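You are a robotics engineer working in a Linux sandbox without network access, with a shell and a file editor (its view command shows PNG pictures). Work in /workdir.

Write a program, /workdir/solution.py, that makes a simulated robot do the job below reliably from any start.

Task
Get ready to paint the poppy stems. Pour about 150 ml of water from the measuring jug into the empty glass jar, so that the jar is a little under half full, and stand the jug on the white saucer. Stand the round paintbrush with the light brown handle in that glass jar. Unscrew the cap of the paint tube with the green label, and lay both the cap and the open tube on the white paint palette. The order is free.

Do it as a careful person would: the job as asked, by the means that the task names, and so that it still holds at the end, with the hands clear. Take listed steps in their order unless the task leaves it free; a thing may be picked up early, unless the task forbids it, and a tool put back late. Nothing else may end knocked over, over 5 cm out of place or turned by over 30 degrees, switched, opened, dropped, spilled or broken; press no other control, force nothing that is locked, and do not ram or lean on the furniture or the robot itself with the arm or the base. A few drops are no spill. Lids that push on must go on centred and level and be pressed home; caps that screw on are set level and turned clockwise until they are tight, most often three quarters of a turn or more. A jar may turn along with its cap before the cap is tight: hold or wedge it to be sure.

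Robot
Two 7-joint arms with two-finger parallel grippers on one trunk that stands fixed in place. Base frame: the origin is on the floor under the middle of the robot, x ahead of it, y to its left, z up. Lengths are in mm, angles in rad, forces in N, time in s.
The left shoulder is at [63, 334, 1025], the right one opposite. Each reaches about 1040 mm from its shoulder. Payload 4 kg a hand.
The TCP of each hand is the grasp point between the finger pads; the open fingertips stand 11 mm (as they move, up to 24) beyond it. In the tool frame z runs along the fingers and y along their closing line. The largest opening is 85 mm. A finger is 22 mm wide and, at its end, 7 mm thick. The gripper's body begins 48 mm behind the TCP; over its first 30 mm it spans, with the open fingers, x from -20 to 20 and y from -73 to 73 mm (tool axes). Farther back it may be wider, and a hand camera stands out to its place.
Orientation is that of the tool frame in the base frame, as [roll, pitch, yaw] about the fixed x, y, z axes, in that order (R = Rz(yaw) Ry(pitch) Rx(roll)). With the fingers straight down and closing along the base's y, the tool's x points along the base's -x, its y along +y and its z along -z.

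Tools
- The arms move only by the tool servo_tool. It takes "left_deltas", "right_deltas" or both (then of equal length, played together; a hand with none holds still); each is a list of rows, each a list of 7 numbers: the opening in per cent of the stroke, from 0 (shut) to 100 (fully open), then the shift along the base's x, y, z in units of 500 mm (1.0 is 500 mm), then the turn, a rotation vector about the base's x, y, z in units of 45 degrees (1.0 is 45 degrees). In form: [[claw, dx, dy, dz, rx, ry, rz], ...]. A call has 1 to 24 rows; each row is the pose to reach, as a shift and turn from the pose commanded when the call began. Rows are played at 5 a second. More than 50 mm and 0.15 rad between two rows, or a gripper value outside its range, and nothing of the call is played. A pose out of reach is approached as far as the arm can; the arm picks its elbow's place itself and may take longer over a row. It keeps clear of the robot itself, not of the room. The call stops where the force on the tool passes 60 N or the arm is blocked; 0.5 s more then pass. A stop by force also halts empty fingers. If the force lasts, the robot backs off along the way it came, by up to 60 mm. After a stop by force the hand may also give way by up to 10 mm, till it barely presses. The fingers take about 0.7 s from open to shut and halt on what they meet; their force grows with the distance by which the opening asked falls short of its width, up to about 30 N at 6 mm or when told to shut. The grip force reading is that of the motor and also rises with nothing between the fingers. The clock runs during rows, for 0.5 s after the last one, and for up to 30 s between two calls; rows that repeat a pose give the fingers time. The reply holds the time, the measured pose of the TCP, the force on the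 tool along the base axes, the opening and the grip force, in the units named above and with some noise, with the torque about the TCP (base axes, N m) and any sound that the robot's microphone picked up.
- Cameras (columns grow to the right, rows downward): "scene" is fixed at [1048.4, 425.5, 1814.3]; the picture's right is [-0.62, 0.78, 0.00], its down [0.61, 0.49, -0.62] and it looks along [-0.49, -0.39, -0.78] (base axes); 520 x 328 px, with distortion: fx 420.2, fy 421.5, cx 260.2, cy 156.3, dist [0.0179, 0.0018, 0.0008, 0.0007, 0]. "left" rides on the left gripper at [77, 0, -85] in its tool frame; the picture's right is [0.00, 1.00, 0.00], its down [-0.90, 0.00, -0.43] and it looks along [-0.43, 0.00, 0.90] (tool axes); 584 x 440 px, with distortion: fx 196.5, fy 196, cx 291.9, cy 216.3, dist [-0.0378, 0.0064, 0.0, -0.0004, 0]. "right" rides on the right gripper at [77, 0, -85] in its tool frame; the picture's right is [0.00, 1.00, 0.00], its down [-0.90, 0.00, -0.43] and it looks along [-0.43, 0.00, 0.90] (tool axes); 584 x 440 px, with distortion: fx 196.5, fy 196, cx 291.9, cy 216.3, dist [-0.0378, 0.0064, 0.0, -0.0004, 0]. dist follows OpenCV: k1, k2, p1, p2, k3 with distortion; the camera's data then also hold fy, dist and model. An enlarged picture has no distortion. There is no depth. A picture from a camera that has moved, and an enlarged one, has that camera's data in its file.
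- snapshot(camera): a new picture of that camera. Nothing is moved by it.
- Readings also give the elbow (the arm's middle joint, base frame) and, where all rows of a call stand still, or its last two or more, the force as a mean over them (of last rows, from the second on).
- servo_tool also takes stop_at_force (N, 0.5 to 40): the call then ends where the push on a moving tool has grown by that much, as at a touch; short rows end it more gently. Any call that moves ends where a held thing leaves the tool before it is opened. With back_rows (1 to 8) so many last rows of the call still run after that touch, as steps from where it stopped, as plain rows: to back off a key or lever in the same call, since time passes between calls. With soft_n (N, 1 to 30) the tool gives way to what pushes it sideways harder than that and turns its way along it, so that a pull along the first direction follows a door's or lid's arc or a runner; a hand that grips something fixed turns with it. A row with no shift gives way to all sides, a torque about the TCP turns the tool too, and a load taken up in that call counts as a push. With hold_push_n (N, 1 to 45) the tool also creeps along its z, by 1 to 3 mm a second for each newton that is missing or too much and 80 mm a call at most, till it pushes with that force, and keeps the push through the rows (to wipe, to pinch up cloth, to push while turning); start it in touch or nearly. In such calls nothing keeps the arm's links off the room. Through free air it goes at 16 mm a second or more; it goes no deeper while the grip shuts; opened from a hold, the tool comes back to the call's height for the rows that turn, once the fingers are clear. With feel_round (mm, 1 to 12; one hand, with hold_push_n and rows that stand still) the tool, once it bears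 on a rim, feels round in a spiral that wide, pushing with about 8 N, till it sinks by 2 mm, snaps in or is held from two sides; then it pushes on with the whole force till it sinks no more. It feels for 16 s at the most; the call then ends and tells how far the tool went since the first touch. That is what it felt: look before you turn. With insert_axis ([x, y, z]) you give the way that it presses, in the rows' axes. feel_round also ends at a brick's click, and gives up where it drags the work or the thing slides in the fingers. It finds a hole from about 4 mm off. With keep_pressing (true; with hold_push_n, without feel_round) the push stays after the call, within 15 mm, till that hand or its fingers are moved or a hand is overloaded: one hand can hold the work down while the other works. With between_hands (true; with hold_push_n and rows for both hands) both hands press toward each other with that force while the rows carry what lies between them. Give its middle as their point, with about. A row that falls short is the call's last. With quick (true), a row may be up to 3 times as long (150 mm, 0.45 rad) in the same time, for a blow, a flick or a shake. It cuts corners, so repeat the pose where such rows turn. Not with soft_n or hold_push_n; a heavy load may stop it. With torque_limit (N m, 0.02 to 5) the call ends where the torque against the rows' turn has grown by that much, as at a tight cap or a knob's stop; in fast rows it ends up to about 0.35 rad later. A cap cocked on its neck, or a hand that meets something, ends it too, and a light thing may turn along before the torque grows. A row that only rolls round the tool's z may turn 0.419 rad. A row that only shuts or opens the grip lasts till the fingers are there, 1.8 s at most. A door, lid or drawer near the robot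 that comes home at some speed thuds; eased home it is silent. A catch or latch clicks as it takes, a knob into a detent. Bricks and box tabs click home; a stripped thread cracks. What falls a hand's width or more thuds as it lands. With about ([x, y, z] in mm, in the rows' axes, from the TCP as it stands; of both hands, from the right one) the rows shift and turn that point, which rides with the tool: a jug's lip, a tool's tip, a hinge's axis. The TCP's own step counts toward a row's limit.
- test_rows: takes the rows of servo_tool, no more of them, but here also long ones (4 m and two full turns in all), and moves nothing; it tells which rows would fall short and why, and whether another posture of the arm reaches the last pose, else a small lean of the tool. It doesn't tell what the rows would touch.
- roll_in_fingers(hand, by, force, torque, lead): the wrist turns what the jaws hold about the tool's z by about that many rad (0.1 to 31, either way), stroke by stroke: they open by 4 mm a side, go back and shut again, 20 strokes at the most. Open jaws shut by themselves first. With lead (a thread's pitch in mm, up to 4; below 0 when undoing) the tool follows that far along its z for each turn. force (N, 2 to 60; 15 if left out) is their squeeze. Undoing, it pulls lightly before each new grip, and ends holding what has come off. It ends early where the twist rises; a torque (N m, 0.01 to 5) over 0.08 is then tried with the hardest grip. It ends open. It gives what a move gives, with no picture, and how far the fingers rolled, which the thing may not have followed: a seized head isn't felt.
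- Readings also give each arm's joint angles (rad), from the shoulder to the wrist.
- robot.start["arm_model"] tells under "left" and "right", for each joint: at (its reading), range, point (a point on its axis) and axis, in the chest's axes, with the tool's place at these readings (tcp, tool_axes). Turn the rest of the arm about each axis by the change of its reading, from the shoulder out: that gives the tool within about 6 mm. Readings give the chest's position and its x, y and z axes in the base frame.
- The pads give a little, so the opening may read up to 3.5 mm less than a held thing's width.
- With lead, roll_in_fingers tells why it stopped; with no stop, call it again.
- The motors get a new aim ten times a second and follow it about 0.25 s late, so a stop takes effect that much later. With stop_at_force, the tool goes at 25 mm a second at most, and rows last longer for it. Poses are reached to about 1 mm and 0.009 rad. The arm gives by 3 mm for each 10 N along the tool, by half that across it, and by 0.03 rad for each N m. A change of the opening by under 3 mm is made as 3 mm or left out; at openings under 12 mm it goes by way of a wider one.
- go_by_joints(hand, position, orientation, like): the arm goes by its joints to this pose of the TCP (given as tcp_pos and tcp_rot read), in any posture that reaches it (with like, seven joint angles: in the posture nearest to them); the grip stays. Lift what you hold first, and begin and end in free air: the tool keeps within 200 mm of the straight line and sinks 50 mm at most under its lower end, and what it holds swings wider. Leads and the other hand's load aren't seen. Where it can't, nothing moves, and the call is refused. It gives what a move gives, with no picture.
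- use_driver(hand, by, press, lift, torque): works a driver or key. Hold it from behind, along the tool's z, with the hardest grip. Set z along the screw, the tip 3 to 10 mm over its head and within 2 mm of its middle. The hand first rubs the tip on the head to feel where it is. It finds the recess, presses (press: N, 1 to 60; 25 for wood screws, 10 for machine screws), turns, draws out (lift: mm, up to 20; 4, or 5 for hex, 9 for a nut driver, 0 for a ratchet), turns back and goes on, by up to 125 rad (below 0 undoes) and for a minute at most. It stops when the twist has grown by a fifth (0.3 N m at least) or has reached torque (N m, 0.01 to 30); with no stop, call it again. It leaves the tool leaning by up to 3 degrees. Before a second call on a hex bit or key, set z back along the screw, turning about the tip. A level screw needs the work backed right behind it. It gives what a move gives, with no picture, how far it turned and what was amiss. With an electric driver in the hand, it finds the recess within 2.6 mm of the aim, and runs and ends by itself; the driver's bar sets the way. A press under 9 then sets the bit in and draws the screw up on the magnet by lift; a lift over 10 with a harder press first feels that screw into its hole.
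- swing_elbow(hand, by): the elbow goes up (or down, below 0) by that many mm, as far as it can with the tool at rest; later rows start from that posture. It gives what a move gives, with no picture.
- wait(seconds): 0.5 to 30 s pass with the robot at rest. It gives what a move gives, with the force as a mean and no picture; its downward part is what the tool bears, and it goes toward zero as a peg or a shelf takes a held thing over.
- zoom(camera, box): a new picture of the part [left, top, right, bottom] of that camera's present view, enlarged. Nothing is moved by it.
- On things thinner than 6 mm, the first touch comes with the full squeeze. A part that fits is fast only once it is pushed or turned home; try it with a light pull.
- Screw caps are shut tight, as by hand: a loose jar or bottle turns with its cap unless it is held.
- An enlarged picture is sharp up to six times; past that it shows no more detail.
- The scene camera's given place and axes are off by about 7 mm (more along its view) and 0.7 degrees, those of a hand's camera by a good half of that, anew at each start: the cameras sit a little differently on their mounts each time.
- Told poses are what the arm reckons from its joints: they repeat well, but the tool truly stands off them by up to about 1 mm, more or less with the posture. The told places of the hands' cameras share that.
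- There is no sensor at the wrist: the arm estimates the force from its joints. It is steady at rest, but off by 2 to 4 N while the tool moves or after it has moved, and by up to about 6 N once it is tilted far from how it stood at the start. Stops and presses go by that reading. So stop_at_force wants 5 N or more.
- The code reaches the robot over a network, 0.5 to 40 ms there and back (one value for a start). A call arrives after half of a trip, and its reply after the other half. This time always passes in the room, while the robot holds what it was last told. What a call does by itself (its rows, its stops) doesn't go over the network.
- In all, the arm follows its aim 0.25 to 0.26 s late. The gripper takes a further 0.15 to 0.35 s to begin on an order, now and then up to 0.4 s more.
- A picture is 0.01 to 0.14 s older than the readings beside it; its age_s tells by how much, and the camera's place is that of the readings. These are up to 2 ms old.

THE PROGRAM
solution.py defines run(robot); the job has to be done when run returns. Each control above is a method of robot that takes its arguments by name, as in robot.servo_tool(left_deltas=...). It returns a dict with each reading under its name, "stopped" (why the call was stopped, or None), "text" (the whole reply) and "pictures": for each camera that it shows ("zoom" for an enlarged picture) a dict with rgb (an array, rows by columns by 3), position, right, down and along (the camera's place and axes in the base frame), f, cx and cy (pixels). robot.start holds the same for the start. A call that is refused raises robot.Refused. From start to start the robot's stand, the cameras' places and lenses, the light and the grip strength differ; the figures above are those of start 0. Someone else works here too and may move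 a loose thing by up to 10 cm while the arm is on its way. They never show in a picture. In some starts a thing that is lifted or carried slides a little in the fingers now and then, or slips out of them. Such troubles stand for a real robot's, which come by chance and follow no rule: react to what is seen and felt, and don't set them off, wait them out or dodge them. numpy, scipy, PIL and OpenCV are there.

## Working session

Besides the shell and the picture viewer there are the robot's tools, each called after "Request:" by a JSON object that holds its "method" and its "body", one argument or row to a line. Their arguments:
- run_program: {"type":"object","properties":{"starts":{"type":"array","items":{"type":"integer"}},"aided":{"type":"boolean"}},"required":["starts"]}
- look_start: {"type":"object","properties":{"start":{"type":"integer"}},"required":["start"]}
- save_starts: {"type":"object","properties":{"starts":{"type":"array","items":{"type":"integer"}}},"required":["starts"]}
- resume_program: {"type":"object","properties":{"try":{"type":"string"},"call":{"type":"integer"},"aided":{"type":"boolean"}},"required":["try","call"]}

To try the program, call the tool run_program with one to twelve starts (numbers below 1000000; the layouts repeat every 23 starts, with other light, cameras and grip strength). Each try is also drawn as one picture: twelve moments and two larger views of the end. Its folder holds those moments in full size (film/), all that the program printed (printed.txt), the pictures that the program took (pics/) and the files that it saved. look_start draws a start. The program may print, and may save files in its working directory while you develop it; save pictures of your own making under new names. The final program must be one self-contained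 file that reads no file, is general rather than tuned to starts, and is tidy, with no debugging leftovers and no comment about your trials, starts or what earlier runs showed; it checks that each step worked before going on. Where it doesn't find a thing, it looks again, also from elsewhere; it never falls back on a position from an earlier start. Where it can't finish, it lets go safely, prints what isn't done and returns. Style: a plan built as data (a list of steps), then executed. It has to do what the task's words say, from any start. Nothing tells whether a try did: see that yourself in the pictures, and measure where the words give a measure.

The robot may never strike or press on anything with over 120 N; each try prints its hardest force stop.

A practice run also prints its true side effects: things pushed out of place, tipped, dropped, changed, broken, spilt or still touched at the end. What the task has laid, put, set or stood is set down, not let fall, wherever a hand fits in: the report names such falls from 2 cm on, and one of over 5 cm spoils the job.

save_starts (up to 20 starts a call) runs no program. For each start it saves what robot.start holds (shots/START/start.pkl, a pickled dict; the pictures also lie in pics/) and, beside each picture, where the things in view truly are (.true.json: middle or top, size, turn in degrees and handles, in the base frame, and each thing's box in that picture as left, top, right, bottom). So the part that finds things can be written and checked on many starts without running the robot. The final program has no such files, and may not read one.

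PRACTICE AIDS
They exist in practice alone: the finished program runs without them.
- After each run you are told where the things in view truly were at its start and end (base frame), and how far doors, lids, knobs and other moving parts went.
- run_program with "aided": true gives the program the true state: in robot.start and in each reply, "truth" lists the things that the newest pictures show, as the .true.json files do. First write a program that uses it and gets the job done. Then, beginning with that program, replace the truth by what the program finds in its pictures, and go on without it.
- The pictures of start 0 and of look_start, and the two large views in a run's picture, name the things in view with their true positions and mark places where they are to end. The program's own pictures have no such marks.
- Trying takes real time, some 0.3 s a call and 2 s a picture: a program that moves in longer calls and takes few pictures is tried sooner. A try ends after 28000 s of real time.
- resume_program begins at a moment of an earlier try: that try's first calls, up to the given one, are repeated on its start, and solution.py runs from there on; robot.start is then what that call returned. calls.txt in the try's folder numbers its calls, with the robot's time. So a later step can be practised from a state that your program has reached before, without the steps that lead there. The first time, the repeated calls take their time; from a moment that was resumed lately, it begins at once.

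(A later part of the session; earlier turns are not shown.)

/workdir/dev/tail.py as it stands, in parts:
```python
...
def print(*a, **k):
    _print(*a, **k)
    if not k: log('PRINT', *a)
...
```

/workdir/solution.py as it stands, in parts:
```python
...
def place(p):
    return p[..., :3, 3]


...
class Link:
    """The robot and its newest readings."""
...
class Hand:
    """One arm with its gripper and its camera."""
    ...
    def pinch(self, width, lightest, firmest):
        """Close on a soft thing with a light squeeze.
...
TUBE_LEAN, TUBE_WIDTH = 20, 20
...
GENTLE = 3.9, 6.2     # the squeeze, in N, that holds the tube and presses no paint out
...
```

Request:
{"method": "run_program", "body": {
  "starts": [13579,24680,35791,46802,57913,68024,79135,80246,91357,102468,213579,324680]
}}

```text
start 13579: the program ran to its end; ended at 494 s after 198 calls; force stops 0; side effects: none; picture: runs/055_start13579/film.png
truly, at the start (base frame, mm): measuring jug middle [580.0, -295.0, 822.0], turned -90.0 degrees; glass jar middle [640.0, -160.0, 802.0], turned -90.0 degrees; saucer middle [780.0, -410.0, 760.0], turned -90.0 degrees; round paintbrush middle [578.0, -26.0, 769.0], turned 168.0 degrees; sap green paint tube middle [511.0, -143.0, 757.0], turned 1.0 degrees; paint palette middle [517.0, 366.0, 765.0], turned -84.0 degrees; poppy page middle [589.0, 69.0, 765.0], turned to -0.0 degrees (shut 0.0, open 160.0); sketchbook middle [583.0, 80.0, 761.0], turned -61.0 degrees; tube cap middle [510.0, -104.0, 759.0], turned 1.0 degrees; palette lid middle [516.0, 362.0, 754.0], turned -84.0 degrees
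truly, at the end (base frame, mm): measuring jug middle [768.0, -401.0, 834.0], turned 135.0 degrees; glass jar middle [640.0, -160.0, 802.0], turned -90.0 degrees; saucer middle [779.0, -410.0, 760.0], turned -89.0 degrees; round paintbrush middle [644.0, -151.0, 825.0], turned -30.0 degrees; sap green paint tube middle [580.0, 310.0, 768.0], turned -39.0 degrees; paint palette middle [517.0, 366.0, 765.0], turned -84.0 degrees; tube cap middle [571.0, 406.0, 766.0], turned 90.0 degrees; palette lid middle [516.0, 362.0, 754.0], turned -84.0 degrees; pencil sketch middle [564.0, 641.0, 750.0], its own corners [[447.0, 780.0, 751.0], [472.0, 484.0, 750.0], [681.0, 502.0, 750.0], [656.0, 798.0, 750.0]], 100% lying open
truly, parts that move: poppy page turns from 0 (shut) to 160 (open) degrees: -0 at the start, -0 to -0 on the way, -0 at the end; bamboo slats turns from 115 (shut) to 0 (open) degrees: 115.5 at the start, 115.5 to 115.5 on the way, 115.5 at the end; bamboo slats turns from 62 (shut) to 0 (open) degrees: 62.3 at the start, 62.3 to 62.3 on the way, 62.3 at the end; bamboo slats turns from 30 (shut) to 0 (open) degrees: -0 at the start, -0 to -0 on the way, -0 at the end; bamboo slats turns from 30 (shut) to 0 (open) degrees: 2.3 at the start, 2.3 to 2.3 on the way, 2.3 at the end; bamboo slats turns from 30 (shut) to 0 (open) degrees: 0 at the start, 0 to 0 on the way, 0 at the end
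All done.

start 24680: the program ran to its end; ended at 491 s after 196 calls; force stops 0; side effects: none; picture: runs/055_start24680/film.png
truly, at the start (base frame, mm): measuring jug middle [530.0, -345.0, 822.0], turned -90.0 degrees; glass jar middle [590.0, -210.0, 802.0], turned -90.0 degrees; saucer middle [730.0, -460.0, 760.0], turned -90.0 degrees; round paintbrush middle [528.0, -76.0, 769.0], turned 168.0 degrees; sap green paint tube middle [461.0, -193.0, 757.0], turned 1.0 degrees; paint palette middle [467.0, 316.0, 765.0], turned -84.0 degrees; poppy page middle [539.0, 19.0, 765.0], turned to -0.0 degrees (shut 0.0, open 160.0); sketchbook middle [533.0, 30.0, 761.0], turned -61.0 degrees; violet paint tube middle [712.0, 125.0, 760.0], turned 6.0 degrees; terracotta water pot middle [695.0, 230.0, 795.0], turned -90.0 degrees; orange paint tube middle [737.0, 55.0, 754.0], turned -82.0 degrees; mauve paint tube middle [748.0, 105.0, 767.0], turned -51.0 degrees; cobalt blue paint tube middle [739.0, 128.0, 765.0], turned -41.0 degrees; tube cap middle [754.0, 83.0, 760.0], turned 97.0 degrees; tube cap middle [460.0, -154.0, 759.0], turned 1.0 degrees; lemon yellow paint tube middle [752.0, 44.0, 757.0], turned -80.0 degrees
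truly, at the end (base frame, mm): measuring jug middle [718.0, -449.0, 834.0], turned 135.0 degrees; glass jar middle [590.0, -210.0, 802.0], turned -90.0 degrees; saucer middle [729.0, -460.0, 760.0], turned -90.0 degrees; round paintbrush middle [594.0, -201.0, 825.0], turned -39.0 degrees; sap green paint tube middle [528.0, 257.0, 768.0], turned -38.0 degrees; paint palette middle [467.0, 316.0, 765.0], turned -84.0 degrees; tube cap middle [523.0, 354.0, 766.0], turned 90.0 degrees; palette lid middle [466.0, 312.0, 754.0], turned -84.0 degrees; pencil sketch middle [514.0, 591.0, 750.0], its own corners [[397.0, 730.0, 751.0], [422.0, 434.0, 750.0], [631.0, 452.0, 750.0], [606.0, 748.0, 750.0]], 100% lying open; poppy study card middle [700.0, -280.0, 750.0], turned -86.0 degrees
truly, parts that move: poppy page turns from 0 (shut) to 160 (open) degrees: -0 at the start, -0 to -0 on the way, -0 at the end; brass hook turns from 0 (shut) to 80 (open) degrees: 80 at the start, 80 to 80 on the way, 80 at the end; bamboo slats turns from 62 (shut) to 0 (open) degrees: 62.3 at the start, 62.3 to 62.3 on the way, 62.3 at the end; bamboo slats turns from 115 (shut) to 0 (open) degrees: 115.5 at the start, 115.5 to 115.5 on the way, 115.5 at the end; bamboo slats turns from 30 (shut) to 0 (open) degrees: 2.3 at the start, 2.3 to 2.3 on the way, 2.3 at the end; bamboo slats turns from 62 (shut) to 0 (open) degrees: 62.3 at the start, 62.3 to 62.3 on the way, 62.3 at the end; bamboo slats turns from 30 (shut) to 0 (open) degrees: -0 at the start, -0 to -0 on the way, -0 at the end; bamboo slats turns from 30 (shut) to 0 (open) degrees: 0 at the start, 0 to 0 on the way, 0 at the end
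All done.

start 35791: the program ran to its end; ended at 500 s after 198 calls; force stops 0; side effects: none; picture: runs/055_start35791/film.png
truly, at the start (base frame, mm): measuring jug middle [580.0, -295.0, 822.0], turned -90.0 degrees; glass jar middle [640.0, -160.0, 802.0], turned -90.0 degrees; saucer middle [780.0, -410.0, 760.0], turned -90.0 degrees; round paintbrush middle [578.0, -26.0, 769.0], turned 168.0 degrees; sap green paint tube middle [511.0, -143.0, 757.0], turned 1.0 degrees; paint palette middle [517.0, 366.0, 765.0], turned -84.0 degrees
truly, at the end (base frame, mm): measuring jug middle [767.0, -402.0, 834.0], turned 138.0 degrees; glass jar middle [640.0, -160.0, 802.0], turned -90.0 degrees; saucer middle [780.0, -411.0, 760.0], turned -90.0 degrees; round paintbrush middle [645.0, -152.0, 825.0], turned -37.0 degrees; sap green paint tube middle [579.0, 309.0, 768.0], turned -40.0 degrees; paint palette middle [517.0, 366.0, 765.0], turned -84.0 degrees; palette lid middle [516.0, 362.0, 754.0], turned -84.0 degrees; tube cap middle [572.0, 403.0, 766.0], turned 87.0 degrees; pencil sketch middle [564.0, 641.0, 750.0], its own corners [[447.0, 780.0, 751.0], [472.0, 484.0, 750.0], [681.0, 502.0, 750.0], [656.0, 798.0, 750.0]], 100% lying open
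truly, parts that move: poppy page turns from 0 (shut) to 160 (open) degrees: -0 at the start, -0 to -0 on the way, -0 at the end; bamboo slats turns from 62 (shut) to 0 (open) degrees: 62.3 at the start, 62.3 to 62.3 on the way, 62.3 at the end; bamboo slats turns from 115 (shut) to 0 (open) degrees: 115.5 at the start, 115.5 to 115.5 on the way, 115.5 at the end; bamboo slats turns from 62 (shut) to 0 (open) degrees: 62.3 at the start, 62.3 to 62.3 on the way, 62.3 at the end; bamboo slats turns from 30 (shut) to 0 (open) degrees: -0 at the start, -0 to -0 on the way, -0 at the end; bamboo slats turns from 30 (shut) to 0 (open) degrees: 2.3 at the start, 2.3 to 2.3 on the way, 2.3 at the end; bamboo slats turns from 30 (shut) to 0 (open) degrees: 0 at the start, 0 to 0 on the way, 0 at the end
All done.

start 46802: the program ran to its end; ended at 504 s after 202 calls; force stops 0; side effects: none; picture: runs/055_start46802/film.png
truly, at the start (base frame, mm): measuring jug middle [530.0, -295.0, 822.0], turned -90.0 degrees; glass jar middle [590.0, -160.0, 802.0], turned -90.0 degrees; saucer middle [730.0, -410.0, 760.0], turned -90.0 degrees; round paintbrush middle [528.0, -26.0, 769.0], turned 168.0 degrees; sap green paint tube middle [461.0, -143.0, 757.0], turned 1.0 degrees; paint palette middle [467.0, 366.0, 765.0], turned -84.0 degrees; tube cap middle [460.0, -104.0, 759.0], turned 1.0 degrees; poppy page middle [539.0, 69.0, 765.0], turned to -0.0 degrees (shut 0.0, open 160.0); sketchbook middle [533.0, 80.0, 761.0], turned -61.0 degrees; poppy study card middle [700.0, -230.0, 750.0], turned -86.0 degrees
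truly, at the end (base frame, mm): measuring jug middle [718.0, -400.0, 834.0], turned 135.0 degrees; glass jar middle [590.0, -160.0, 802.0], turned -90.0 degrees; saucer middle [729.0, -410.0, 760.0], turned -90.0 degrees; round paintbrush middle [594.0, -151.0, 825.0], turned -35.0 degrees; sap green paint tube middle [531.0, 306.0, 768.0], turned -37.0 degrees; paint palette middle [467.0, 366.0, 765.0], turned -84.0 degrees; tube cap middle [525.0, 403.0, 766.0], turned 90.0 degrees; palette lid middle [466.0, 362.0, 754.0], turned -84.0 degrees; pencil sketch middle [514.0, 641.0, 750.0], its own corners [[397.0, 780.0, 751.0], [422.0, 484.0, 750.0], [631.0, 502.0, 750.0], [606.0, 798.0, 750.0]], 100% lying open; terracotta water pot middle [695.0, 280.0, 795.0], turned -90.0 degrees
truly, parts that move: poppy page turns from 0 (shut) to 160 (open) degrees: -0 at the start, -0 to -0 on the way, -0 at the end; wooden paint box lid turns from 0 (shut) to 112 (open) degrees: 112 at the start, 112 to 112 on the way, 112 at the end; bamboo slats turns from 62 (shut) to 0 (open) degrees: 62.3 at the start, 62.3 to 62.3 on the way, 62.3 at the end; bamboo slats turns from 115 (shut) to 0 (open) degrees: 115.5 at the start, 115.5 to 115.5 on the way, 115.5 at the end; bamboo slats turns from 30 (shut) to 0 (open) degrees: 2.3 at the start, 2.3 to 2.3 on the way, 2.3 at the end; bamboo slats turns from 30 (shut) to 0 (open) degrees: -0 at the start, -0 to -0 on the way, -0 at the end; bamboo slats turns from 115 (shut) to 0 (open) degrees: 115.5 at the start, 115.5 to 115.5 on the way, 115.5 at the end; bamboo slats turns from 30 (shut) to 0 (open) degrees: 0 at the start, 0 to 0 on the way, 0 at the end
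All done.

start 57913: the program ran to its end; ended at 506 s after 205 calls; force stops 0; side effects: none; picture: runs/055_start57913/film.png
truly, at the start (base frame, mm): measuring jug middle [530.0, -295.0, 822.0], turned -90.0 degrees; glass jar middle [590.0, -160.0, 802.0], turned -90.0 degrees; saucer middle [730.0, -410.0, 760.0], turned -90.0 degrees; round paintbrush middle [528.0, -26.0, 769.0], turned 168.0 degrees; sap green paint tube middle [461.0, -143.0, 757.0], turned 1.0 degrees; paint palette middle [467.0, 366.0, 765.0], turned -84.0 degrees; tube cap middle [460.0, -104.0, 759.0], turned 1.0 degrees; poppy page middle [539.0, 69.0, 765.0], turned to -0.0 degrees (shut 0.0, open 160.0); sketchbook middle [533.0, 80.0, 761.0], turned -61.0 degrees
truly, at the end (base frame, mm): measuring jug middle [721.0, -398.0, 834.0], turned 135.0 degrees; glass jar middle [590.0, -160.0, 802.0], turned -90.0 degrees; saucer middle [730.0, -410.0, 760.0], turned -92.0 degrees; round paintbrush middle [593.0, -150.0, 825.0], turned -35.0 degrees; sap green paint tube middle [527.0, 303.0, 768.0], turned -37.0 degrees; paint palette middle [467.0, 366.0, 765.0], turned -84.0 degrees; tube cap middle [520.0, 403.0, 766.0], turned 90.0 degrees; palette lid middle [466.0, 362.0, 754.0], turned -84.0 degrees; pencil sketch middle [514.0, 641.0, 750.0], its own corners [[397.0, 780.0, 751.0], [422.0, 484.0, 750.0], [631.0, 502.0, 750.0], [606.0, 798.0, 750.0]], 100% lying open; terracotta water pot middle [695.0, 280.0, 795.0], turned -90.0 degrees
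truly, parts that move: poppy page turns from 0 (shut) to 160 (open) degrees: -0 at the start, -0 to -0 on the way, -0 at the end; wooden paint box lid turns from 0 (shut) to 112 (open) degrees: 112 at the start, 112 to 112 on the way, 112 at the end; bamboo slats turns from 62 (shut) to 0 (open) degrees: 62.3 at the start, 62.3 to 62.3 on the way, 62.3 at the end; bamboo slats turns from 115 (shut) to 0 (open) degrees: 115.5 at the start, 115.5 to 115.5 on the way, 115.5 at the end; bamboo slats turns from 30 (shut) to 0 (open) degrees: 2.3 at the start, 2.3 to 2.3 on the way, 2.3 at the end; bamboo slats turns from 30 (shut) to 0 (open) degrees: -0 at the start, -0 to -0 on the way, -0 at the end; bamboo slats turns from 62 (shut) to 0 (open) degrees: 62.3 at the start, 62.3 to 62.3 on the way, 62.3 at the end; bamboo slats turns from 115 (shut) to 0 (open) degrees: 115.5 at the start, 115.5 to 115.5 on the way, 115.5 at the end
All done.

start 68024: the program ran to its end; ended at 503 s after 196 calls; force stops 0; side effects: none; picture: runs/055_start68024/film.png
truly, at the start (base frame, mm): measuring jug middle [530.0, -295.0, 822.0], turned -90.0 degrees; glass jar middle [590.0, -160.0, 802.0], turned -90.0 degrees; saucer middle [730.0, -410.0, 760.0], turned -90.0 degrees; round paintbrush middle [528.0, -26.0, 769.0], turned 168.0 degrees; sap green paint tube middle [461.0, -143.0, 757.0], turned 1.0 degrees; paint palette middle [467.0, 366.0, 765.0], turned -84.0 degrees; poppy page middle [539.0, 69.0, 765.0], turned to -0.0 degrees (shut 0.0, open 160.0); sketchbook middle [533.0, 80.0, 761.0], turned -61.0 degrees; tube cap middle [460.0, -104.0, 759.0], turned 1.0 degrees
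truly, at the end (base frame, mm): measuring jug middle [719.0, -401.0, 834.0], turned 134.0 degrees; glass jar middle [590.0, -160.0, 802.0], turned -90.0 degrees; saucer middle [729.0, -410.0, 760.0], turned -90.0 degrees; round paintbrush middle [594.0, -151.0, 825.0], turned -36.0 degrees; sap green paint tube middle [527.0, 305.0, 768.0], turned -36.0 degrees; paint palette middle [467.0, 365.0, 765.0], turned -84.0 degrees; tube cap middle [522.0, 402.0, 766.0], turned 90.0 degrees; palette lid middle [466.0, 362.0, 754.0], turned -84.0 degrees; pencil sketch middle [514.0, 641.0, 750.0], its own corners [[397.0, 780.0, 751.0], [422.0, 484.0, 750.0], [631.0, 502.0, 750.0], [606.0, 798.0, 750.0]], 100% lying open; terracotta water pot middle [695.0, 280.0, 795.0], turned -90.0 degrees
truly, parts that move: poppy page turns from 0 (shut) to 160 (open) degrees: -0 at the start, -0 to -0 on the way, -0 at the end; wooden paint box lid turns from 0 (shut) to 112 (open) degrees: 112 at the start, 112 to 112 on the way, 112 at the end; bamboo slats turns from 62 (shut) to 0 (open) degrees: 62.3 at the start, 62.3 to 62.3 on the way, 62.3 at the end; bamboo slats turns from 115 (shut) to 0 (open) degrees: 115.5 at the start, 115.5 to 115.5 on the way, 115.5 at the end; bamboo slats turns from 30 (shut) to 0 (open) degrees: 2.3 at the start, 2.3 to 2.3 on the way, 2.3 at the end; bamboo slats turns from 30 (shut) to 0 (open) degrees: -0 at the start, -0 to -0 on the way, -0 at the end; bamboo slats turns from 115 (shut) to 0 (open) degrees: 115.5 at the start, 115.5 to 115.5 on the way, 115.5 at the end; bamboo slats turns from 30 (shut) to 0 (open) degrees: 0 at the start, 0 to 0 on the way, 0 at the end
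All done.

start 79135: the program ran to its end; ended at 715 s after 379 calls; force stops 0; side effects: tube green broken; picture: runs/055_start79135/film.png
truly, at the start (base frame, mm): measuring jug middle [530.0, -295.0, 822.0], turned -90.0 degrees; glass jar middle [590.0, -160.0, 802.0], turned -90.0 degrees; saucer middle [730.0, -410.0, 760.0], turned -90.0 degrees; round paintbrush middle [528.0, -26.0, 769.0], turned 168.0 degrees; sap green paint tube middle [461.0, -143.0, 757.0], turned 1.0 degrees; paint palette middle [467.0, 366.0, 765.0], turned -84.0 degrees; poppy page middle [539.0, 69.0, 765.0], turned to -0.0 degrees (shut 0.0, open 160.0); sketchbook middle [533.0, 80.0, 761.0], turned -61.0 degrees; palette lid middle [466.0, 362.0, 754.0], turned -84.0 degrees; tube cap middle [460.0, -104.0, 759.0], turned 1.0 degrees; terracotta water pot middle [695.0, 280.0, 795.0], turned -90.0 degrees; violet paint tube middle [712.0, 175.0, 760.0], turned 6.0 degrees; tube cap middle [709.0, 213.0, 762.0], turned 6.0 degrees; cobalt blue paint tube middle [739.0, 178.0, 765.0], turned -41.0 degrees; mauve paint tube middle [748.0, 155.0, 767.0], turned -51.0 degrees
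truly, at the end (base frame, mm): measuring jug middle [717.0, -400.0, 834.0], turned 137.0 degrees; glass jar middle [590.0, -160.0, 802.0], turned -90.0 degrees; saucer middle [729.0, -411.0, 760.0], turned -89.0 degrees; round paintbrush middle [593.0, -151.0, 825.0], turned -32.0 degrees; sap green paint tube middle [454.0, -143.0, 757.0], turned -2.0 degrees; paint palette middle [467.0, 366.0, 765.0], turned -84.0 degrees; palette lid middle [466.0, 362.0, 754.0], turned -84.0 degrees; pencil sketch middle [514.0, 641.0, 750.0], its own corners [[397.0, 780.0, 751.0], [422.0, 484.0, 750.0], [631.0, 502.0, 750.0], [606.0, 798.0, 750.0]], 100% lying open; terracotta water pot middle [695.0, 280.0, 795.0], turned -90.0 degrees; tube cap middle [456.0, -104.0, 759.0], turned -2.0 degrees
truly, parts that move: poppy page turns from 0 (shut) to 160 (open) degrees: -0 at the start, -0 to -0 on the way, -0 at the end; bamboo slats turns from 62 (shut) to 0 (open) degrees: 62.3 at the start, 62.3 to 62.3 on the way, 62.3 at the end; bamboo slats turns from 115 (shut) to 0 (open) degrees: 115.5 at the start, 115.5 to 115.5 on the way, 115.5 at the end; bamboo slats turns from 30 (shut) to 0 (open) degrees: 2.3 at the start, 2.3 to 2.3 on the way, 2.3 at the end; bamboo slats turns from 30 (shut) to 0 (open) degrees: -0 at the start, -0 to -0 on the way, -0 at the end; bamboo slats turns from 115 (shut) to 0 (open) degrees: 115.5 at the start, 115.5 to 115.5 on the way, 115.5 at the end; bamboo slats turns from 30 (shut) to 0 (open) degrees: 0 at the start, 0 to 0 on the way, 0 at the end; bamboo slats turns from 34 (shut) to 0 (open) degrees: 33.7 at the start, 33.7 to 33.7 on the way, 33.7 at the end
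take_jug: the jug has slid down in the fingers
take_tube: no light grip came about: 0.1 N at 20.4 mm
take_tube: no light grip came about: 0.0 N at 20.0 mm
take_tube: no light grip came about: 0.1 N at 20.4 mm
take_tube: no light grip came about: 0.2 N at 20.4 mm
take_tube: no light grip came about: 0.1 N at 20.4 mm
take_tube: no light grip came about: 0.0 N at 20.0 mm
Not done: the green tube is open; the cap is on the palette; the open tube is on the palette

start 80246: the program ran to its end; ended at 513 s after 203 calls; force stops 0; side effects: none; picture: runs/055_start80246/film.png
truly, at the start (base frame, mm): measuring jug middle [530.0, -295.0, 822.0], turned -90.0 degrees; glass jar middle [590.0, -160.0, 802.0], turned -90.0 degrees; saucer middle [730.0, -410.0, 760.0], turned -90.0 degrees; round paintbrush middle [528.0, -26.0, 769.0], turned 168.0 degrees; sap green paint tube middle [461.0, -143.0, 757.0], turned 1.0 degrees; paint palette middle [467.0, 366.0, 765.0], turned -84.0 degrees; tube cap middle [460.0, -104.0, 759.0], turned 1.0 degrees; poppy page middle [539.0, 69.0, 765.0], turned to -0.0 degrees (shut 0.0, open 160.0); sketchbook middle [533.0, 80.0, 761.0], turned -61.0 degrees; poppy study card middle [700.0, -230.0, 750.0], turned -86.0 degrees
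truly, at the end (base frame, mm): measuring jug middle [720.0, -398.0, 834.0], turned 133.0 degrees; glass jar middle [590.0, -160.0, 802.0], turned -90.0 degrees; saucer middle [730.0, -410.0, 760.0], turned -91.0 degrees; round paintbrush middle [594.0, -151.0, 825.0], turned -38.0 degrees; sap green paint tube middle [526.0, 306.0, 768.0], turned -37.0 degrees; paint palette middle [467.0, 366.0, 765.0], turned -84.0 degrees; tube cap middle [521.0, 404.0, 766.0], turned 91.0 degrees; palette lid middle [466.0, 362.0, 754.0], turned -84.0 degrees; pencil sketch middle [514.0, 641.0, 750.0], its own corners [[397.0, 780.0, 751.0], [422.0, 484.0, 750.0], [631.0, 502.0, 750.0], [606.0, 798.0, 750.0]], 100% lying open; terracotta water pot middle [695.0, 280.0, 795.0], turned -90.0 degrees
truly, parts that move: poppy page turns from 0 (shut) to 160 (open) degrees: -0 at the start, -0 to -0 on the way, -0 at the end; bamboo slats turns from 62 (shut) to 0 (open) degrees: 62.3 at the start, 62.3 to 62.3 on the way, 62.3 at the end; bamboo slats turns from 115 (shut) to 0 (open) degrees: 115.5 at the start, 115.5 to 115.5 on the way, 115.5 at the end; bamboo slats turns from 30 (shut) to 0 (open) degrees: 2.3 at the start, 2.3 to 2.3 on the way, 2.3 at the end; bamboo slats turns from 30 (shut) to 0 (open) degrees: -0 at the start, -0 to -0 on the way, -0 at the end; bamboo slats turns from 115 (shut) to 0 (open) degrees: 115.5 at the start, 115.5 to 115.5 on the way, 115.5 at the end; bamboo slats turns from 30 (shut) to 0 (open) degrees: 0 at the start, 0 to 0 on the way, 0 at the end
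All done.

start 91357: the program ran to its end; ended at 503 s after 203 calls; force stops 0; side effects: none; picture: runs/055_start91357/film.png
truly, at the start (base frame, mm): measuring jug middle [530.0, -345.0, 822.0], turned -90.0 degrees; glass jar middle [590.0, -210.0, 802.0], turned -90.0 degrees; saucer middle [730.0, -460.0, 760.0], turned -90.0 degrees; round paintbrush middle [528.0, -76.0, 769.0], turned 168.0 degrees; sap green paint tube middle [461.0, -193.0, 757.0], turned 1.0 degrees; paint palette middle [467.0, 316.0, 765.0], turned -84.0 degrees; poppy page middle [539.0, 19.0, 765.0], turned to -0.0 degrees (shut 0.0, open 160.0); sketchbook middle [533.0, 30.0, 761.0], turned -61.0 degrees; tube cap middle [460.0, -154.0, 759.0], turned 1.0 degrees; palette lid middle [466.0, 312.0, 754.0], turned -84.0 degrees; terracotta water pot middle [695.0, 230.0, 795.0], turned -90.0 degrees; violet paint tube middle [712.0, 125.0, 760.0], turned 6.0 degrees; cobalt blue paint tube middle [739.0, 128.0, 765.0], turned -41.0 degrees; mauve paint tube middle [748.0, 105.0, 767.0], turned -51.0 degrees
truly, at the end (base frame, mm): measuring jug middle [720.0, -449.0, 834.0], turned 134.0 degrees; glass jar middle [590.0, -210.0, 802.0], turned -90.0 degrees; saucer middle [730.0, -460.0, 760.0], turned -91.0 degrees; round paintbrush middle [594.0, -201.0, 825.0], turned -34.0 degrees; sap green paint tube middle [527.0, 254.0, 768.0], turned -38.0 degrees; paint palette middle [467.0, 316.0, 765.0], turned -84.0 degrees; tube cap middle [519.0, 352.0, 766.0], turned 91.0 degrees; palette lid middle [466.0, 312.0, 754.0], turned -84.0 degrees; pencil sketch middle [514.0, 591.0, 750.0], its own corners [[397.0, 730.0, 751.0], [422.0, 434.0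, 750.0], [631.0, 452.0, 750.0], [606.0, 748.0, 750.0]], 100% lying open; poppy study card middle [700.0, -280.0, 750.0], turned -86.0 degrees
truly, parts that move: poppy page turns from 0 (shut) to 160 (open) degrees: -0 at the start, -0 to -0 on the way, -0 at the end; wooden paint box lid turns from 0 (shut) to 112 (open) degrees: 112 at the start, 112 to 112 on the way, 112 at the end; bamboo slats turns from 62 (shut) to 0 (open) degrees: 62.3 at the start, 62.3 to 62.3 on the way, 62.3 at the end; bamboo slats turns from 115 (shut) to 0 (open) degrees: 115.5 at the start, 115.5 to 115.5 on the way, 115.5 at the end; bamboo slats turns from 30 (shut) to 0 (open) degrees: 2.3 at the start, 2.3 to 2.3 on the way, 2.3 at the end; bamboo slats turns from 30 (shut) to 0 (open) degrees: -0 at the start, -0 to -0 on the way, -0 at the end; bamboo slats turns from 30 (shut) to 0 (open) degrees: 0 at the start, 0 to 0 on the way, 0 at the end; bamboo slats turns from 115 (shut) to 0 (open) degrees: 115.5 at the start, 115.5 to 115.5 on the way, 115.5 at the end
All done.

start 102468: the program ran to its end; ended at 515 s after 208 calls; force stops 0; side effects: none; picture: runs/055_start102468/film.png
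truly, at the start (base frame, mm): measuring jug middle [580.0, -295.0, 822.0], turned -90.0 degrees; glass jar middle [640.0, -160.0, 802.0], turned -90.0 degrees; saucer middle [780.0, -410.0, 760.0], turned -90.0 degrees; round paintbrush middle [578.0, -26.0, 769.0], turned 168.0 degrees; sap green paint tube middle [511.0, -143.0, 757.0], turned 1.0 degrees; paint palette middle [517.0, 366.0, 765.0], turned -84.0 degrees; tube cap middle [510.0, -104.0, 759.0], turned 1.0 degrees
truly, at the end (base frame, mm): measuring jug middle [768.0, -399.0, 834.0], turned 134.0 degrees; glass jar middle [640.0, -160.0, 802.0], turned -90.0 degrees; saucer middle [779.0, -410.0, 760.0], turned -91.0 degrees; round paintbrush middle [644.0, -151.0, 825.0], turned -31.0 degrees; sap green paint tube middle [578.0, 307.0, 768.0], turned -39.0 degrees; paint palette middle [517.0, 366.0, 765.0], turned -84.0 degrees; tube cap middle [572.0, 403.0, 766.0], turned 90.0 degrees; palette lid middle [516.0, 362.0, 754.0], turned -84.0 degrees; pencil sketch middle [564.0, 641.0, 750.0], its own corners [[447.0, 780.0, 751.0], [472.0, 484.0, 750.0], [681.0, 502.0, 750.0], [656.0, 798.0, 750.0]], 100% lying open
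truly, parts that move: poppy page turns from 0 (shut) to 160 (open) degrees: -0 at the start, -0 to -0 on the way, -0 at the end; bamboo slats turns from 115 (shut) to 0 (open) degrees: 115.5 at the start, 115.5 to 115.5 on the way, 115.5 at the end; bamboo slats turns from 62 (shut) to 0 (open) degrees: 62.3 at the start, 62.3 to 62.3 on the way, 62.3 at the end; bamboo slats turns from 30 (shut) to 0 (open) degrees: -0 at the start, -0 to -0 on the way, -0 at the end; bamboo slats turns from 30 (shut) to 0 (open) degrees: 2.3 at the start, 2.3 to 2.3 on the way, 2.3 at the end; bamboo slats turns from 30 (shut) to 0 (open) degrees: 0 at the start, 0 to 0 on the way, 0 at the end; bamboo slats turns from 34 (shut) to 0 (open) degrees: 33.7 at the start, 33.7 to 33.7 on the way, 33.7 at the end
All done.

start 213579: the program ran to its end; ended at 512 s after 207 calls; force stops 0; side effects: none; picture: runs/055_start213579/film.png
truly, at the start (base frame, mm): measuring jug middle [530.0, -345.0, 822.0], turned -90.0 degrees; glass jar middle [590.0, -210.0, 802.0], turned -90.0 degrees; saucer middle [730.0, -460.0, 760.0], turned -90.0 degrees; round paintbrush middle [528.0, -76.0, 769.0], turned 168.0 degrees; sap green paint tube middle [461.0, -193.0, 757.0], turned 1.0 degrees; paint palette middle [467.0, 316.0, 765.0], turned -84.0 degrees; poppy page middle [539.0, 19.0, 765.0], turned to -0.0 degrees (shut 0.0, open 160.0); sketchbook middle [533.0, 30.0, 761.0], turned -61.0 degrees; tube cap middle [460.0, -154.0, 759.0], turned 1.0 degrees; palette lid middle [466.0, 312.0, 754.0], turned -84.0 degrees; terracotta water pot middle [695.0, 230.0, 795.0], turned -90.0 degrees; violet paint tube middle [712.0, 125.0, 760.0], turned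 6.0 degrees; tube cap middle [709.0, 163.0, 762.0], turned 6.0 degrees; poppy study card middle [700.0, -280.0, 750.0], turned -86.0 degrees; cobalt blue paint tube middle [739.0, 128.0, 765.0], turned -41.0 degrees; mauve paint tube middle [748.0, 105.0, 767.0], turned -51.0 degrees
truly, at the end (base frame, mm): measuring jug middle [718.0, -449.0, 834.0], turned 135.0 degrees; glass jar middle [590.0, -210.0, 802.0], turned -90.0 degrees; saucer middle [729.0, -460.0, 760.0], turned -90.0 degrees; round paintbrush middle [593.0, -201.0, 825.0], turned -32.0 degrees; sap green paint tube middle [527.0, 256.0, 768.0], turned -39.0 degrees; paint palette middle [467.0, 316.0, 765.0], turned -84.0 degrees; tube cap middle [521.0, 354.0, 766.0], turned 90.0 degrees; palette lid middle [466.0, 312.0, 754.0], turned -84.0 degrees; pencil sketch middle [514.0, 591.0, 750.0], its own corners [[397.0, 730.0, 751.0], [422.0, 434.0, 750.0], [631.0, 452.0, 750.0], [606.0, 748.0, 750.0]], 100% lying open; poppy study card middle [700.0, -280.0, 750.0], turned -86.0 degrees
truly, parts that move: poppy page turns from 0 (shut) to 160 (open) degrees: -0 at the start, -0 to -0 on the way, -0 at the end; brass hook turns from 0 (shut) to 80 (open) degrees: 80 at the start, 80 to 80 on the way, 80 at the end; bamboo slats turns from 62 (shut) to 0 (open) degrees: 62.3 at the start, 62.3 to 62.3 on the way, 62.3 at the end; bamboo slats turns from 30 (shut) to 0 (open) degrees: 2.3 at the start, 2.3 to 2.3 on the way, 2.3 at the end; bamboo slats turns from 115 (shut) to 0 (open) degrees: 115.5 at the start, 115.5 to 115.5 on the way, 115.5 at the end; bamboo slats turns from 30 (shut) to 0 (open) degrees: -0 at the start, -0 to -0 on the way, -0 at the end; bamboo slats turns from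 30 (shut) to 0 (open) degrees: 0 at the start, 0 to 0 on the way, 0 at the end; bamboo slats turns from 115 (shut) to 0 (open) degrees: 115.5 at the start, 115.5 to 115.5 on the way, 115.5 at the end
All done.

start 324680: the program ran to its end; ended at 497 s after 198 calls; force stops 0; side effects: none; picture: runs/055_start324680/film.png
truly, at the start (base frame, mm): measuring jug middle [530.0, -345.0, 822.0], turned -90.0 degrees; glass jar middle [590.0, -210.0, 802.0], turned -90.0 degrees; saucer middle [730.0, -460.0, 760.0], turned -90.0 degrees; round paintbrush middle [528.0, -76.0, 769.0], turned 168.0 degrees; sap green paint tube middle [461.0, -193.0, 757.0], turned 1.0 degrees; paint palette middle [467.0, 316.0, 765.0], turned -84.0 degrees; poppy page middle [539.0, 19.0, 765.0], turned to -0.0 degrees (shut 0.0, open 160.0); sketchbook middle [533.0, 30.0, 761.0], turned -61.0 degrees; violet paint tube middle [712.0, 125.0, 760.0], turned 6.0 degrees; tube cap middle [709.0, 163.0, 762.0], turned 6.0 degrees; orange paint tube middle [737.0, 55.0, 754.0], turned -82.0 degrees; mauve paint tube middle [748.0, 105.0, 767.0], turned -51.0 degrees; terracotta water pot middle [695.0, 230.0, 795.0], turned -90.0 degrees; cobalt blue paint tube middle [739.0, 128.0, 765.0], turned -41.0 degrees; brass hook middle [873.0, 122.0, 899.0], turned to 80.0 degrees (shut 0.0, open 80.0); tube cap middle [460.0, -154.0, 759.0], turned 1.0 degrees
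truly, at the end (base frame, mm): measuring jug middle [720.0, -450.0, 834.0], turned 134.0 degrees; glass jar middle [590.0, -210.0, 802.0], turned -90.0 degrees; saucer middle [730.0, -460.0, 760.0], turned -90.0 degrees; round paintbrush middle [595.0, -202.0, 825.0], turned -39.0 degrees; sap green paint tube middle [525.0, 256.0, 768.0], turned -38.0 degrees; paint palette middle [467.0, 316.0, 765.0], turned -84.0 degrees; tube cap middle [520.0, 351.0, 766.0], turned 89.0 degrees; palette lid middle [466.0, 312.0, 754.0], turned -84.0 degrees; pencil sketch middle [514.0, 591.0, 750.0], its own corners [[397.0, 730.0, 751.0], [422.0, 434.0, 750.0], [631.0, 452.0, 750.0], [606.0, 748.0, 750.0]], 100% lying open; poppy study card middle [700.0, -280.0, 750.0], turned -86.0 degrees
truly, parts that move: poppy page turns from 0 (shut) to 160 (open) degrees: -0 at the start, -0 to -0 on the way, -0 at the end; brass hook turns from 0 (shut) to 80 (open) degrees: 80 at the start, 80 to 80 on the way, 80 at the end; bamboo slats turns from 62 (shut) to 0 (open) degrees: 62.3 at the start, 62.3 to 62.3 on the way, 62.3 at the end; bamboo slats turns from 30 (shut) to 0 (open) degrees: 2.3 at the start, 2.3 to 2.3 on the way, 2.3 at the end; bamboo slats turns from 115 (shut) to 0 (open) degrees: 115.5 at the start, 115.5 to 115.5 on the way, 115.5 at the end; bamboo slats turns from 30 (shut) to 0 (open) degrees: -0 at the start, -0 to -0 on the way, -0 at the end; bamboo slats turns from 115 (shut) to 0 (open) degrees: 115.5 at the start, 115.5 to 115.5 on the way, 115.5 at the end; bamboo slats turns from 30 (shut) to 0 (open) degrees: 0 at the start, 0 to 0 on the way, 0 at the end
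All done.
```

```bash
cd /workdir; cat runs/055_start79135/calls.txt | awk '{printf "%s:%s:%s  ", $1,$2,substr($4,1,5)}' | fold -w 200 | head -50; ls runs/055_start79135/pics | grep png | tr '\n' ' '; cat dev/x_probe.py
```

```text
1:8.0:go_by  2:16.1:go_by  3:16.1:zoom  4:20.6:go_by  5:20.6:zoom  6:33.2:go_by  7:33.2:zoom  8:36.0:go_by  9:36.1:zoom  10:39.8:go_by  11:42.3:go_by  12:42.3:zoom  13:46.9:go_by  14:46.9:zoom  15:51.
5:go_by  16:51.6:zoom  17:66.7:go_by  18:66.7:zoom  19:72.9:go_by  20:72.9:zoom  21:105.4:go_by  22:105.4:zoom  23:107.5:go_by  24:107.5:zoom  25:109.1:go_by  26:109.2:zoom  27:111.2:servo  28:112.8:g
o_by  29:112.8:zoom  30:114.7:servo  31:116.8:servo  32:118.8:servo  33:121.2:servo  34:121.2:zoom  35:123.6:servo  36:124.6:servo  37:126.3:servo  38:128.2:servo  39:130.2:go_by  40:130.2:zoom  41:13
1.8:go_by  42:131.9:zoom  43:133.5:servo  44:135.1:go_by  45:135.1:zoom  46:136.9:servo  47:139.1:servo  48:141.0:servo  49:142.8:servo  50:142.8:zoom  51:150.2:go_by  52:152.0:servo  53:152.0:zoom  5
4:154.2:servo  55:155.2:servo  56:155.2:zoom  57:155.3:zoom  58:161.1:servo  59:162.0:servo  60:162.0:zoom  61:162.1:zoom  62:162.4:zoom  63:165.7:servo  64:168.7:wait  65:170.2:servo  66:172.3:wait  
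67:172.3:zoom  68:172.4:zoom  69:172.7:zoom  70:175.8:servo  71:178.8:wait  72:180.4:servo  73:182.4:wait  74:182.4:zoom  75:182.6:zoom  76:182.8:zoom  77:185.9:servo  78:188.9:wait  79:190.5:servo  8
0:192.5:wait  81:192.5:zoom  82:192.6:zoom  83:192.8:zoom  84:196.0:servo  85:199.0:wait  86:200.6:servo  87:202.6:wait  88:202.6:zoom  89:202.7:zoom  90:208.3:servo  91:210.2:servo  92:211.7:servo  9
3:218.8:go_by  94:218.9:zoom  95:224.9:servo  96:228.4:servo  97:229.4:servo  98:229.4:zoom  99:231.8:servo  100:232.7:servo  101:234.4:servo  102:236.4:servo  103:243.5:go_by  104:243.5:zoom  105:247
.4:go_by  106:247.4:zoom  107:249.5:servo  108:254.8:go_by  109:256.6:servo  110:256.6:zoom  111:258.0:servo  112:260.0:servo  113:262.6:servo  114:263.6:servo  115:264.7:servo  116:266.9:servo  117:2
68.1:servo  118:269.9:servo  119:271.1:servo  120:273.0:servo  121:274.1:servo  122:276.0:servo  123:277.1:servo  124:279.0:servo  125:280.1:servo  126:281.9:servo  127:283.1:servo  128:284.4:servo  1
29:285.5:servo  130:287.4:servo  131:288.5:servo  132:290.3:servo  133:291.5:servo  134:293.3:servo  135:294.4:servo  136:296.3:servo  137:297.5:servo  138:299.4:servo  139:300.5:servo  140:302.5:serv
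o  141:303.6:servo  142:304.9:servo  143:306.3:servo  144:308.6:servo  145:313.9:go_by  146:313.9:zoom  147:315.7:servo  148:321.1:go_by  149:322.9:servo  150:322.9:zoom  151:324.3:servo  152:326.3:se
rvo  153:328.7:servo  154:329.6:servo  155:330.7:servo  156:332.1:servo  157:333.2:servo  158:334.5:servo  159:335.7:servo  160:337.4:servo  161:338.5:servo  162:340.3:servo  163:341.4:servo  164:343.
2:servo  165:344.4:servo  166:346.6:servo  167:347.7:servo  168:349.6:servo  169:350.7:servo  170:352.0:servo  171:353.2:servo  172:354.5:servo  173:355.6:servo  174:357.0:servo  175:358.1:servo  176:
360.0:servo  177:361.1:servo  178:363.2:servo  179:364.3:servo  180:365.6:servo  181:366.8:servo  182:368.1:servo  183:369.4:servo  184:371.7:servo  185:377.1:go_by  186:377.1:zoom  187:379.0:servo  1
88:384.4:go_by  189:386.1:servo  190:386.1:zoom  191:387.5:servo  192:389.5:servo  193:392.0:servo  194:392.9:servo  195:394.1:servo  196:395.4:servo  197:396.5:servo  198:398.4:servo  199:399.5:servo
  200:401.5:servo  201:402.6:servo  202:404.4:servo  203:405.6:servo  204:407.4:servo  205:408.5:servo  206:410.4:servo  207:411.5:servo  208:413.3:servo  209:414.5:servo  210:416.3:servo  211:417.4:s
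ervo  212:418.8:servo  213:419.9:servo  214:421.8:servo  215:422.9:servo  216:424.7:servo  217:426.4:servo  218:427.7:servo  219:428.8:servo  220:430.9:servo  221:432.0:servo  222:433.8:servo  223:435
.2:servo  224:437.4:servo  225:442.8:go_by  226:442.8:zoom  227:444.4:servo  228:449.8:go_by  229:451.5:servo  230:451.5:zoom  231:452.9:servo  232:454.9:servo  233:457.6:servo  234:458.6:servo  235:4
59.7:servo  236:461.1:servo  237:462.2:servo  238:463.5:servo  239:464.6:servo  240:466.5:servo  241:467.6:servo  242:469.4:servo  243:470.5:servo  244:472.2:servo  245:473.4:servo  246:475.1:servo  2
47:476.2:servo  248:478.1:servo  249:479.2:servo  250:481.4:servo  251:482.6:servo  252:484.3:servo  253:485.4:servo  254:486.8:servo  255:487.9:servo  256:489.7:servo  257:490.9:servo  258:492.2:serv
o  259:493.3:servo  260:495.1:servo  261:496.2:servo  262:498.0:servo  263:499.4:servo  264:501.6:servo  265:506.9:go_by  266:507.0:zoom  267:508.6:servo  268:513.7:go_by  269:515.5:servo  270:515.5:z
oom  271:516.9:servo  272:518.8:servo  273:521.2:servo  274:522.1:servo  275:523.2:servo  276:525.1:servo  277:526.2:servo  278:527.5:servo  279:528.7:servo  280:530.5:servo  281:531.6:servo  282:533.
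9:servo  283:535.0:servo  284:536.8:servo  285:537.9:servo  286:539.2:servo  287:540.4:servo  288:542.2:servo  289:543.3:servo  290:545.1:servo  291:546.3:servo  292:548.1:servo  293:549.2:servo  294:
551.1:servo  295:552.2:servo  296:554.0:servo  297:555.2:servo  298:557.0:servo  299:558.1:servo  300:559.5:servo  301:560.6:servo  302:562.6:servo  303:564.0:servo  304:566.2:servo  305:571.4:go_by  
306:571.4:zoom  307:573.2:servo  308:578.3:go_by  309:580.1:servo  310:580.1:zoom  311:581.5:servo  312:583.4:servo  313:586.3:servo  314:587.4:servo  315:588.5:servo  316:589.9:servo  317:591.0:servo
  318:592.3:servo  319:593.5:servo  320:594.8:servo  321:595.9:servo  322:597.3:servo  323:598.4:servo  324:600.2:servo  325:601.4:servo  326:603.2:servo  327:604.3:servo  328:606.2:servo  329:607.3:s
ervo  330:609.1:servo  331:610.3:servo  332:611.6:servo  333:612.7:servo  334:614.6:servo  335:615.7:servo  336:617.5:servo  337:618.7:servo  338:620.5:servo  339:621.6:servo  340:623.0:servo  341:624
.1:servo  342:625.9:servo  343:627.3:servo  344:629.5:servo  345:634.5:go_by  346:634.5:zoom  347:636.0:servo  348:643.4:go_by  349:645.1:servo  350:645.2:zoom  351:646.6:servo  352:648.5:servo  353:6
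51.1:servo  354:652.0:servo  355:653.9:servo  356:655.7:servo  357:657.5:servo  358:664.8:go_by  359:664.9:zoom  360:672.5:go_by  361:673.5:servo  362:681.3:go_by  363:681.4:zoom  364:681.5:zoom  365:
682.8:servo  366:682.8:zoom  367:684.6:servo  368:686.5:servo  369:688.5:servo  370:690.2:servo  371:692.2:servo  372:700.0:go_by  373:701.2:servo  374:709.3:go_by  375:709.3:zoom  376:709.4:zoom  377
:712.1:go_by  378:712.2:zoom  379:715.0:go_by  000_left.png 000_right.png 000_scene.png 005_zoom.png 007_zoom.png 010_zoom.png 012_zoom.png 016_zoom.png 019_zoom.png 021_zoom.png 024_zoom.png 027_zoom.png 030_zoom.png 032_zoom.png 034_zoom.png 038_zoom.png 044_zoom.png 051_zoom.png 053_zoom.png 057_zoom.png 063_zoom.png 067_zoom.png 070_zoom.png 071_zoom.png 075_zoom.png 076_zoom.png 077_zoom.png 083_zoom.png 084_zoom.png 085_zoom.png 091_zoom.png 092_zoom.png 093_zoom.png 099_zoom.png 100_zoom.png 101_zoom.png 107_zoom.png 108_zoom.png 114_zoom.png 119_zoom.png 126_zoom.png 128_zoom.png 133_zoom.png 172_zoom.png 177_zoom.png 216_zoom.png 220_zoom.png 259_zoom.png 263_zoom.png 301_zoom.png 305_zoom.png 343_zoom.png 348_zoom.png 385_zoom.png 390_zoom.png 399_zoom.png 404_zoom.png 405_zoom.png 407_zoom.png 416_zoom.png 417_zoom.png 419_zoom.png def show(tag, link):
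    o = link.readings
    z = link.robot.zoom(camera='right', box=[180, 120, 400, 286])
    T = [t for t in z.get('truth') or [] if 'sap' in t['name'] or 'blob' in t['name'] or t['name'] == 'tube cap' and t['centre'][2] > 800]
    print(tag, 't', o.get('t'), 'R', o['right_finger_gap'], o['right_finger_force'], 'L', o['left_finger_gap'], o['left_finger_force'], o.get('stopped'), o.get('fingers rolled'),
          [(t['name'][:9], t['centre'], t['yaw'], t['tilt']) for t in T])
    return {t['name'][:4]: np.array(t['centre']) for t in T}
def run(robot):
    link = Link(robot)
    def hand(side):
        h = Hand.__new__(Hand); h.link, h.side = link, side; h.opening = h.gap; return h
    left, right = hand('left'), hand('right')
    c = show('start', link)['tube']
    loc = carry(inverse(left.pose), c); print(loc)
    left.move(left.pose @ pose((loc[0], loc[1], loc[2] - 18.5)), speed=20)
    link.call('roll_in_fingers', hand='left', by=-14, force=12, lead=-1.5); show('off', link)
```

View /workdir/runs/055_start79135/film.png

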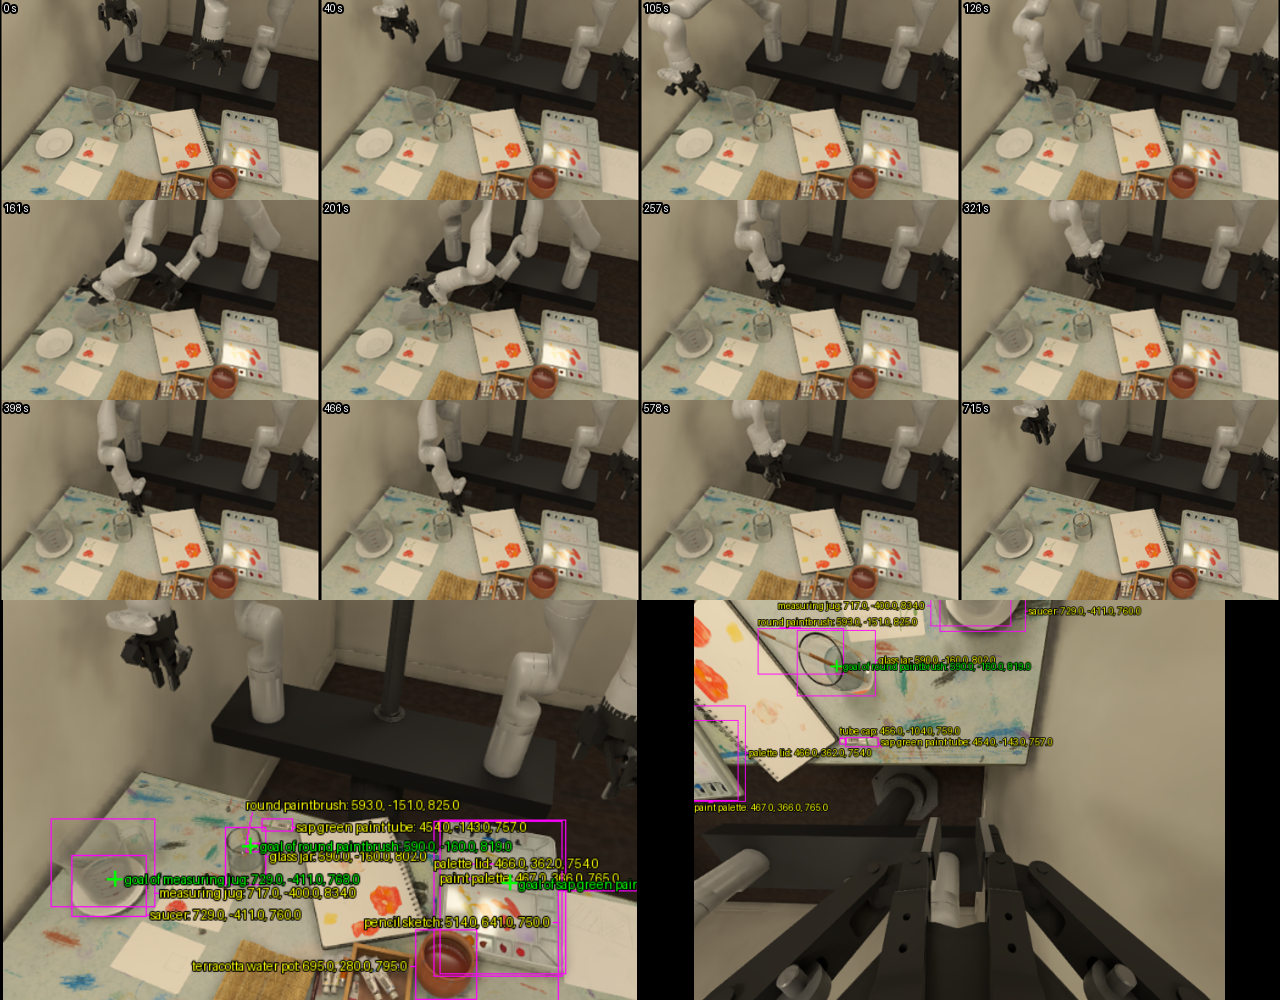

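```bash
cd /workdir; python3 - <<'E'
import cv2,numpy as np
ims=[cv2.resize(cv2.imread(f'runs/055_start79135/pics/{n}_zoom.png'),(520,392)) for n in ('128','133','172','177','343','348')]
cv2.imwrite('v/m.png',np.vstack([np.hstack(ims[:3]),np.hstack(ims[3:])]))
E
cat > dev/x_probe2.py <<'E'
def run(robot):
    link = Link(robot)
    def hand(side):
        h = Hand.__new__(Hand); h.link, h.side = link, side; h.opening = h.gap; return h
    right = hand('right')
    print('tcp', place(right.pose), right.gap)
    _s = Hand.servo
    def servo(self, *a, **k):
        r = _s(self, *a, **k); o = link.readings
        print('  t', o['t'], 'ask', self.opening, k.get('dips'), 'gap', self.gap, 'sq', self.squeeze, o['right_tcp_pos'], o['right_force'], o.get('stopped'))
        return r
    Hand.servo = servo
    try: right.pinch(TUBE_WIDTH, *GENTLE)
    except Failed as e: print(e)
E
cat src/*.py dev/x_probe2.py > solution.py
```

```text
(no output)
```

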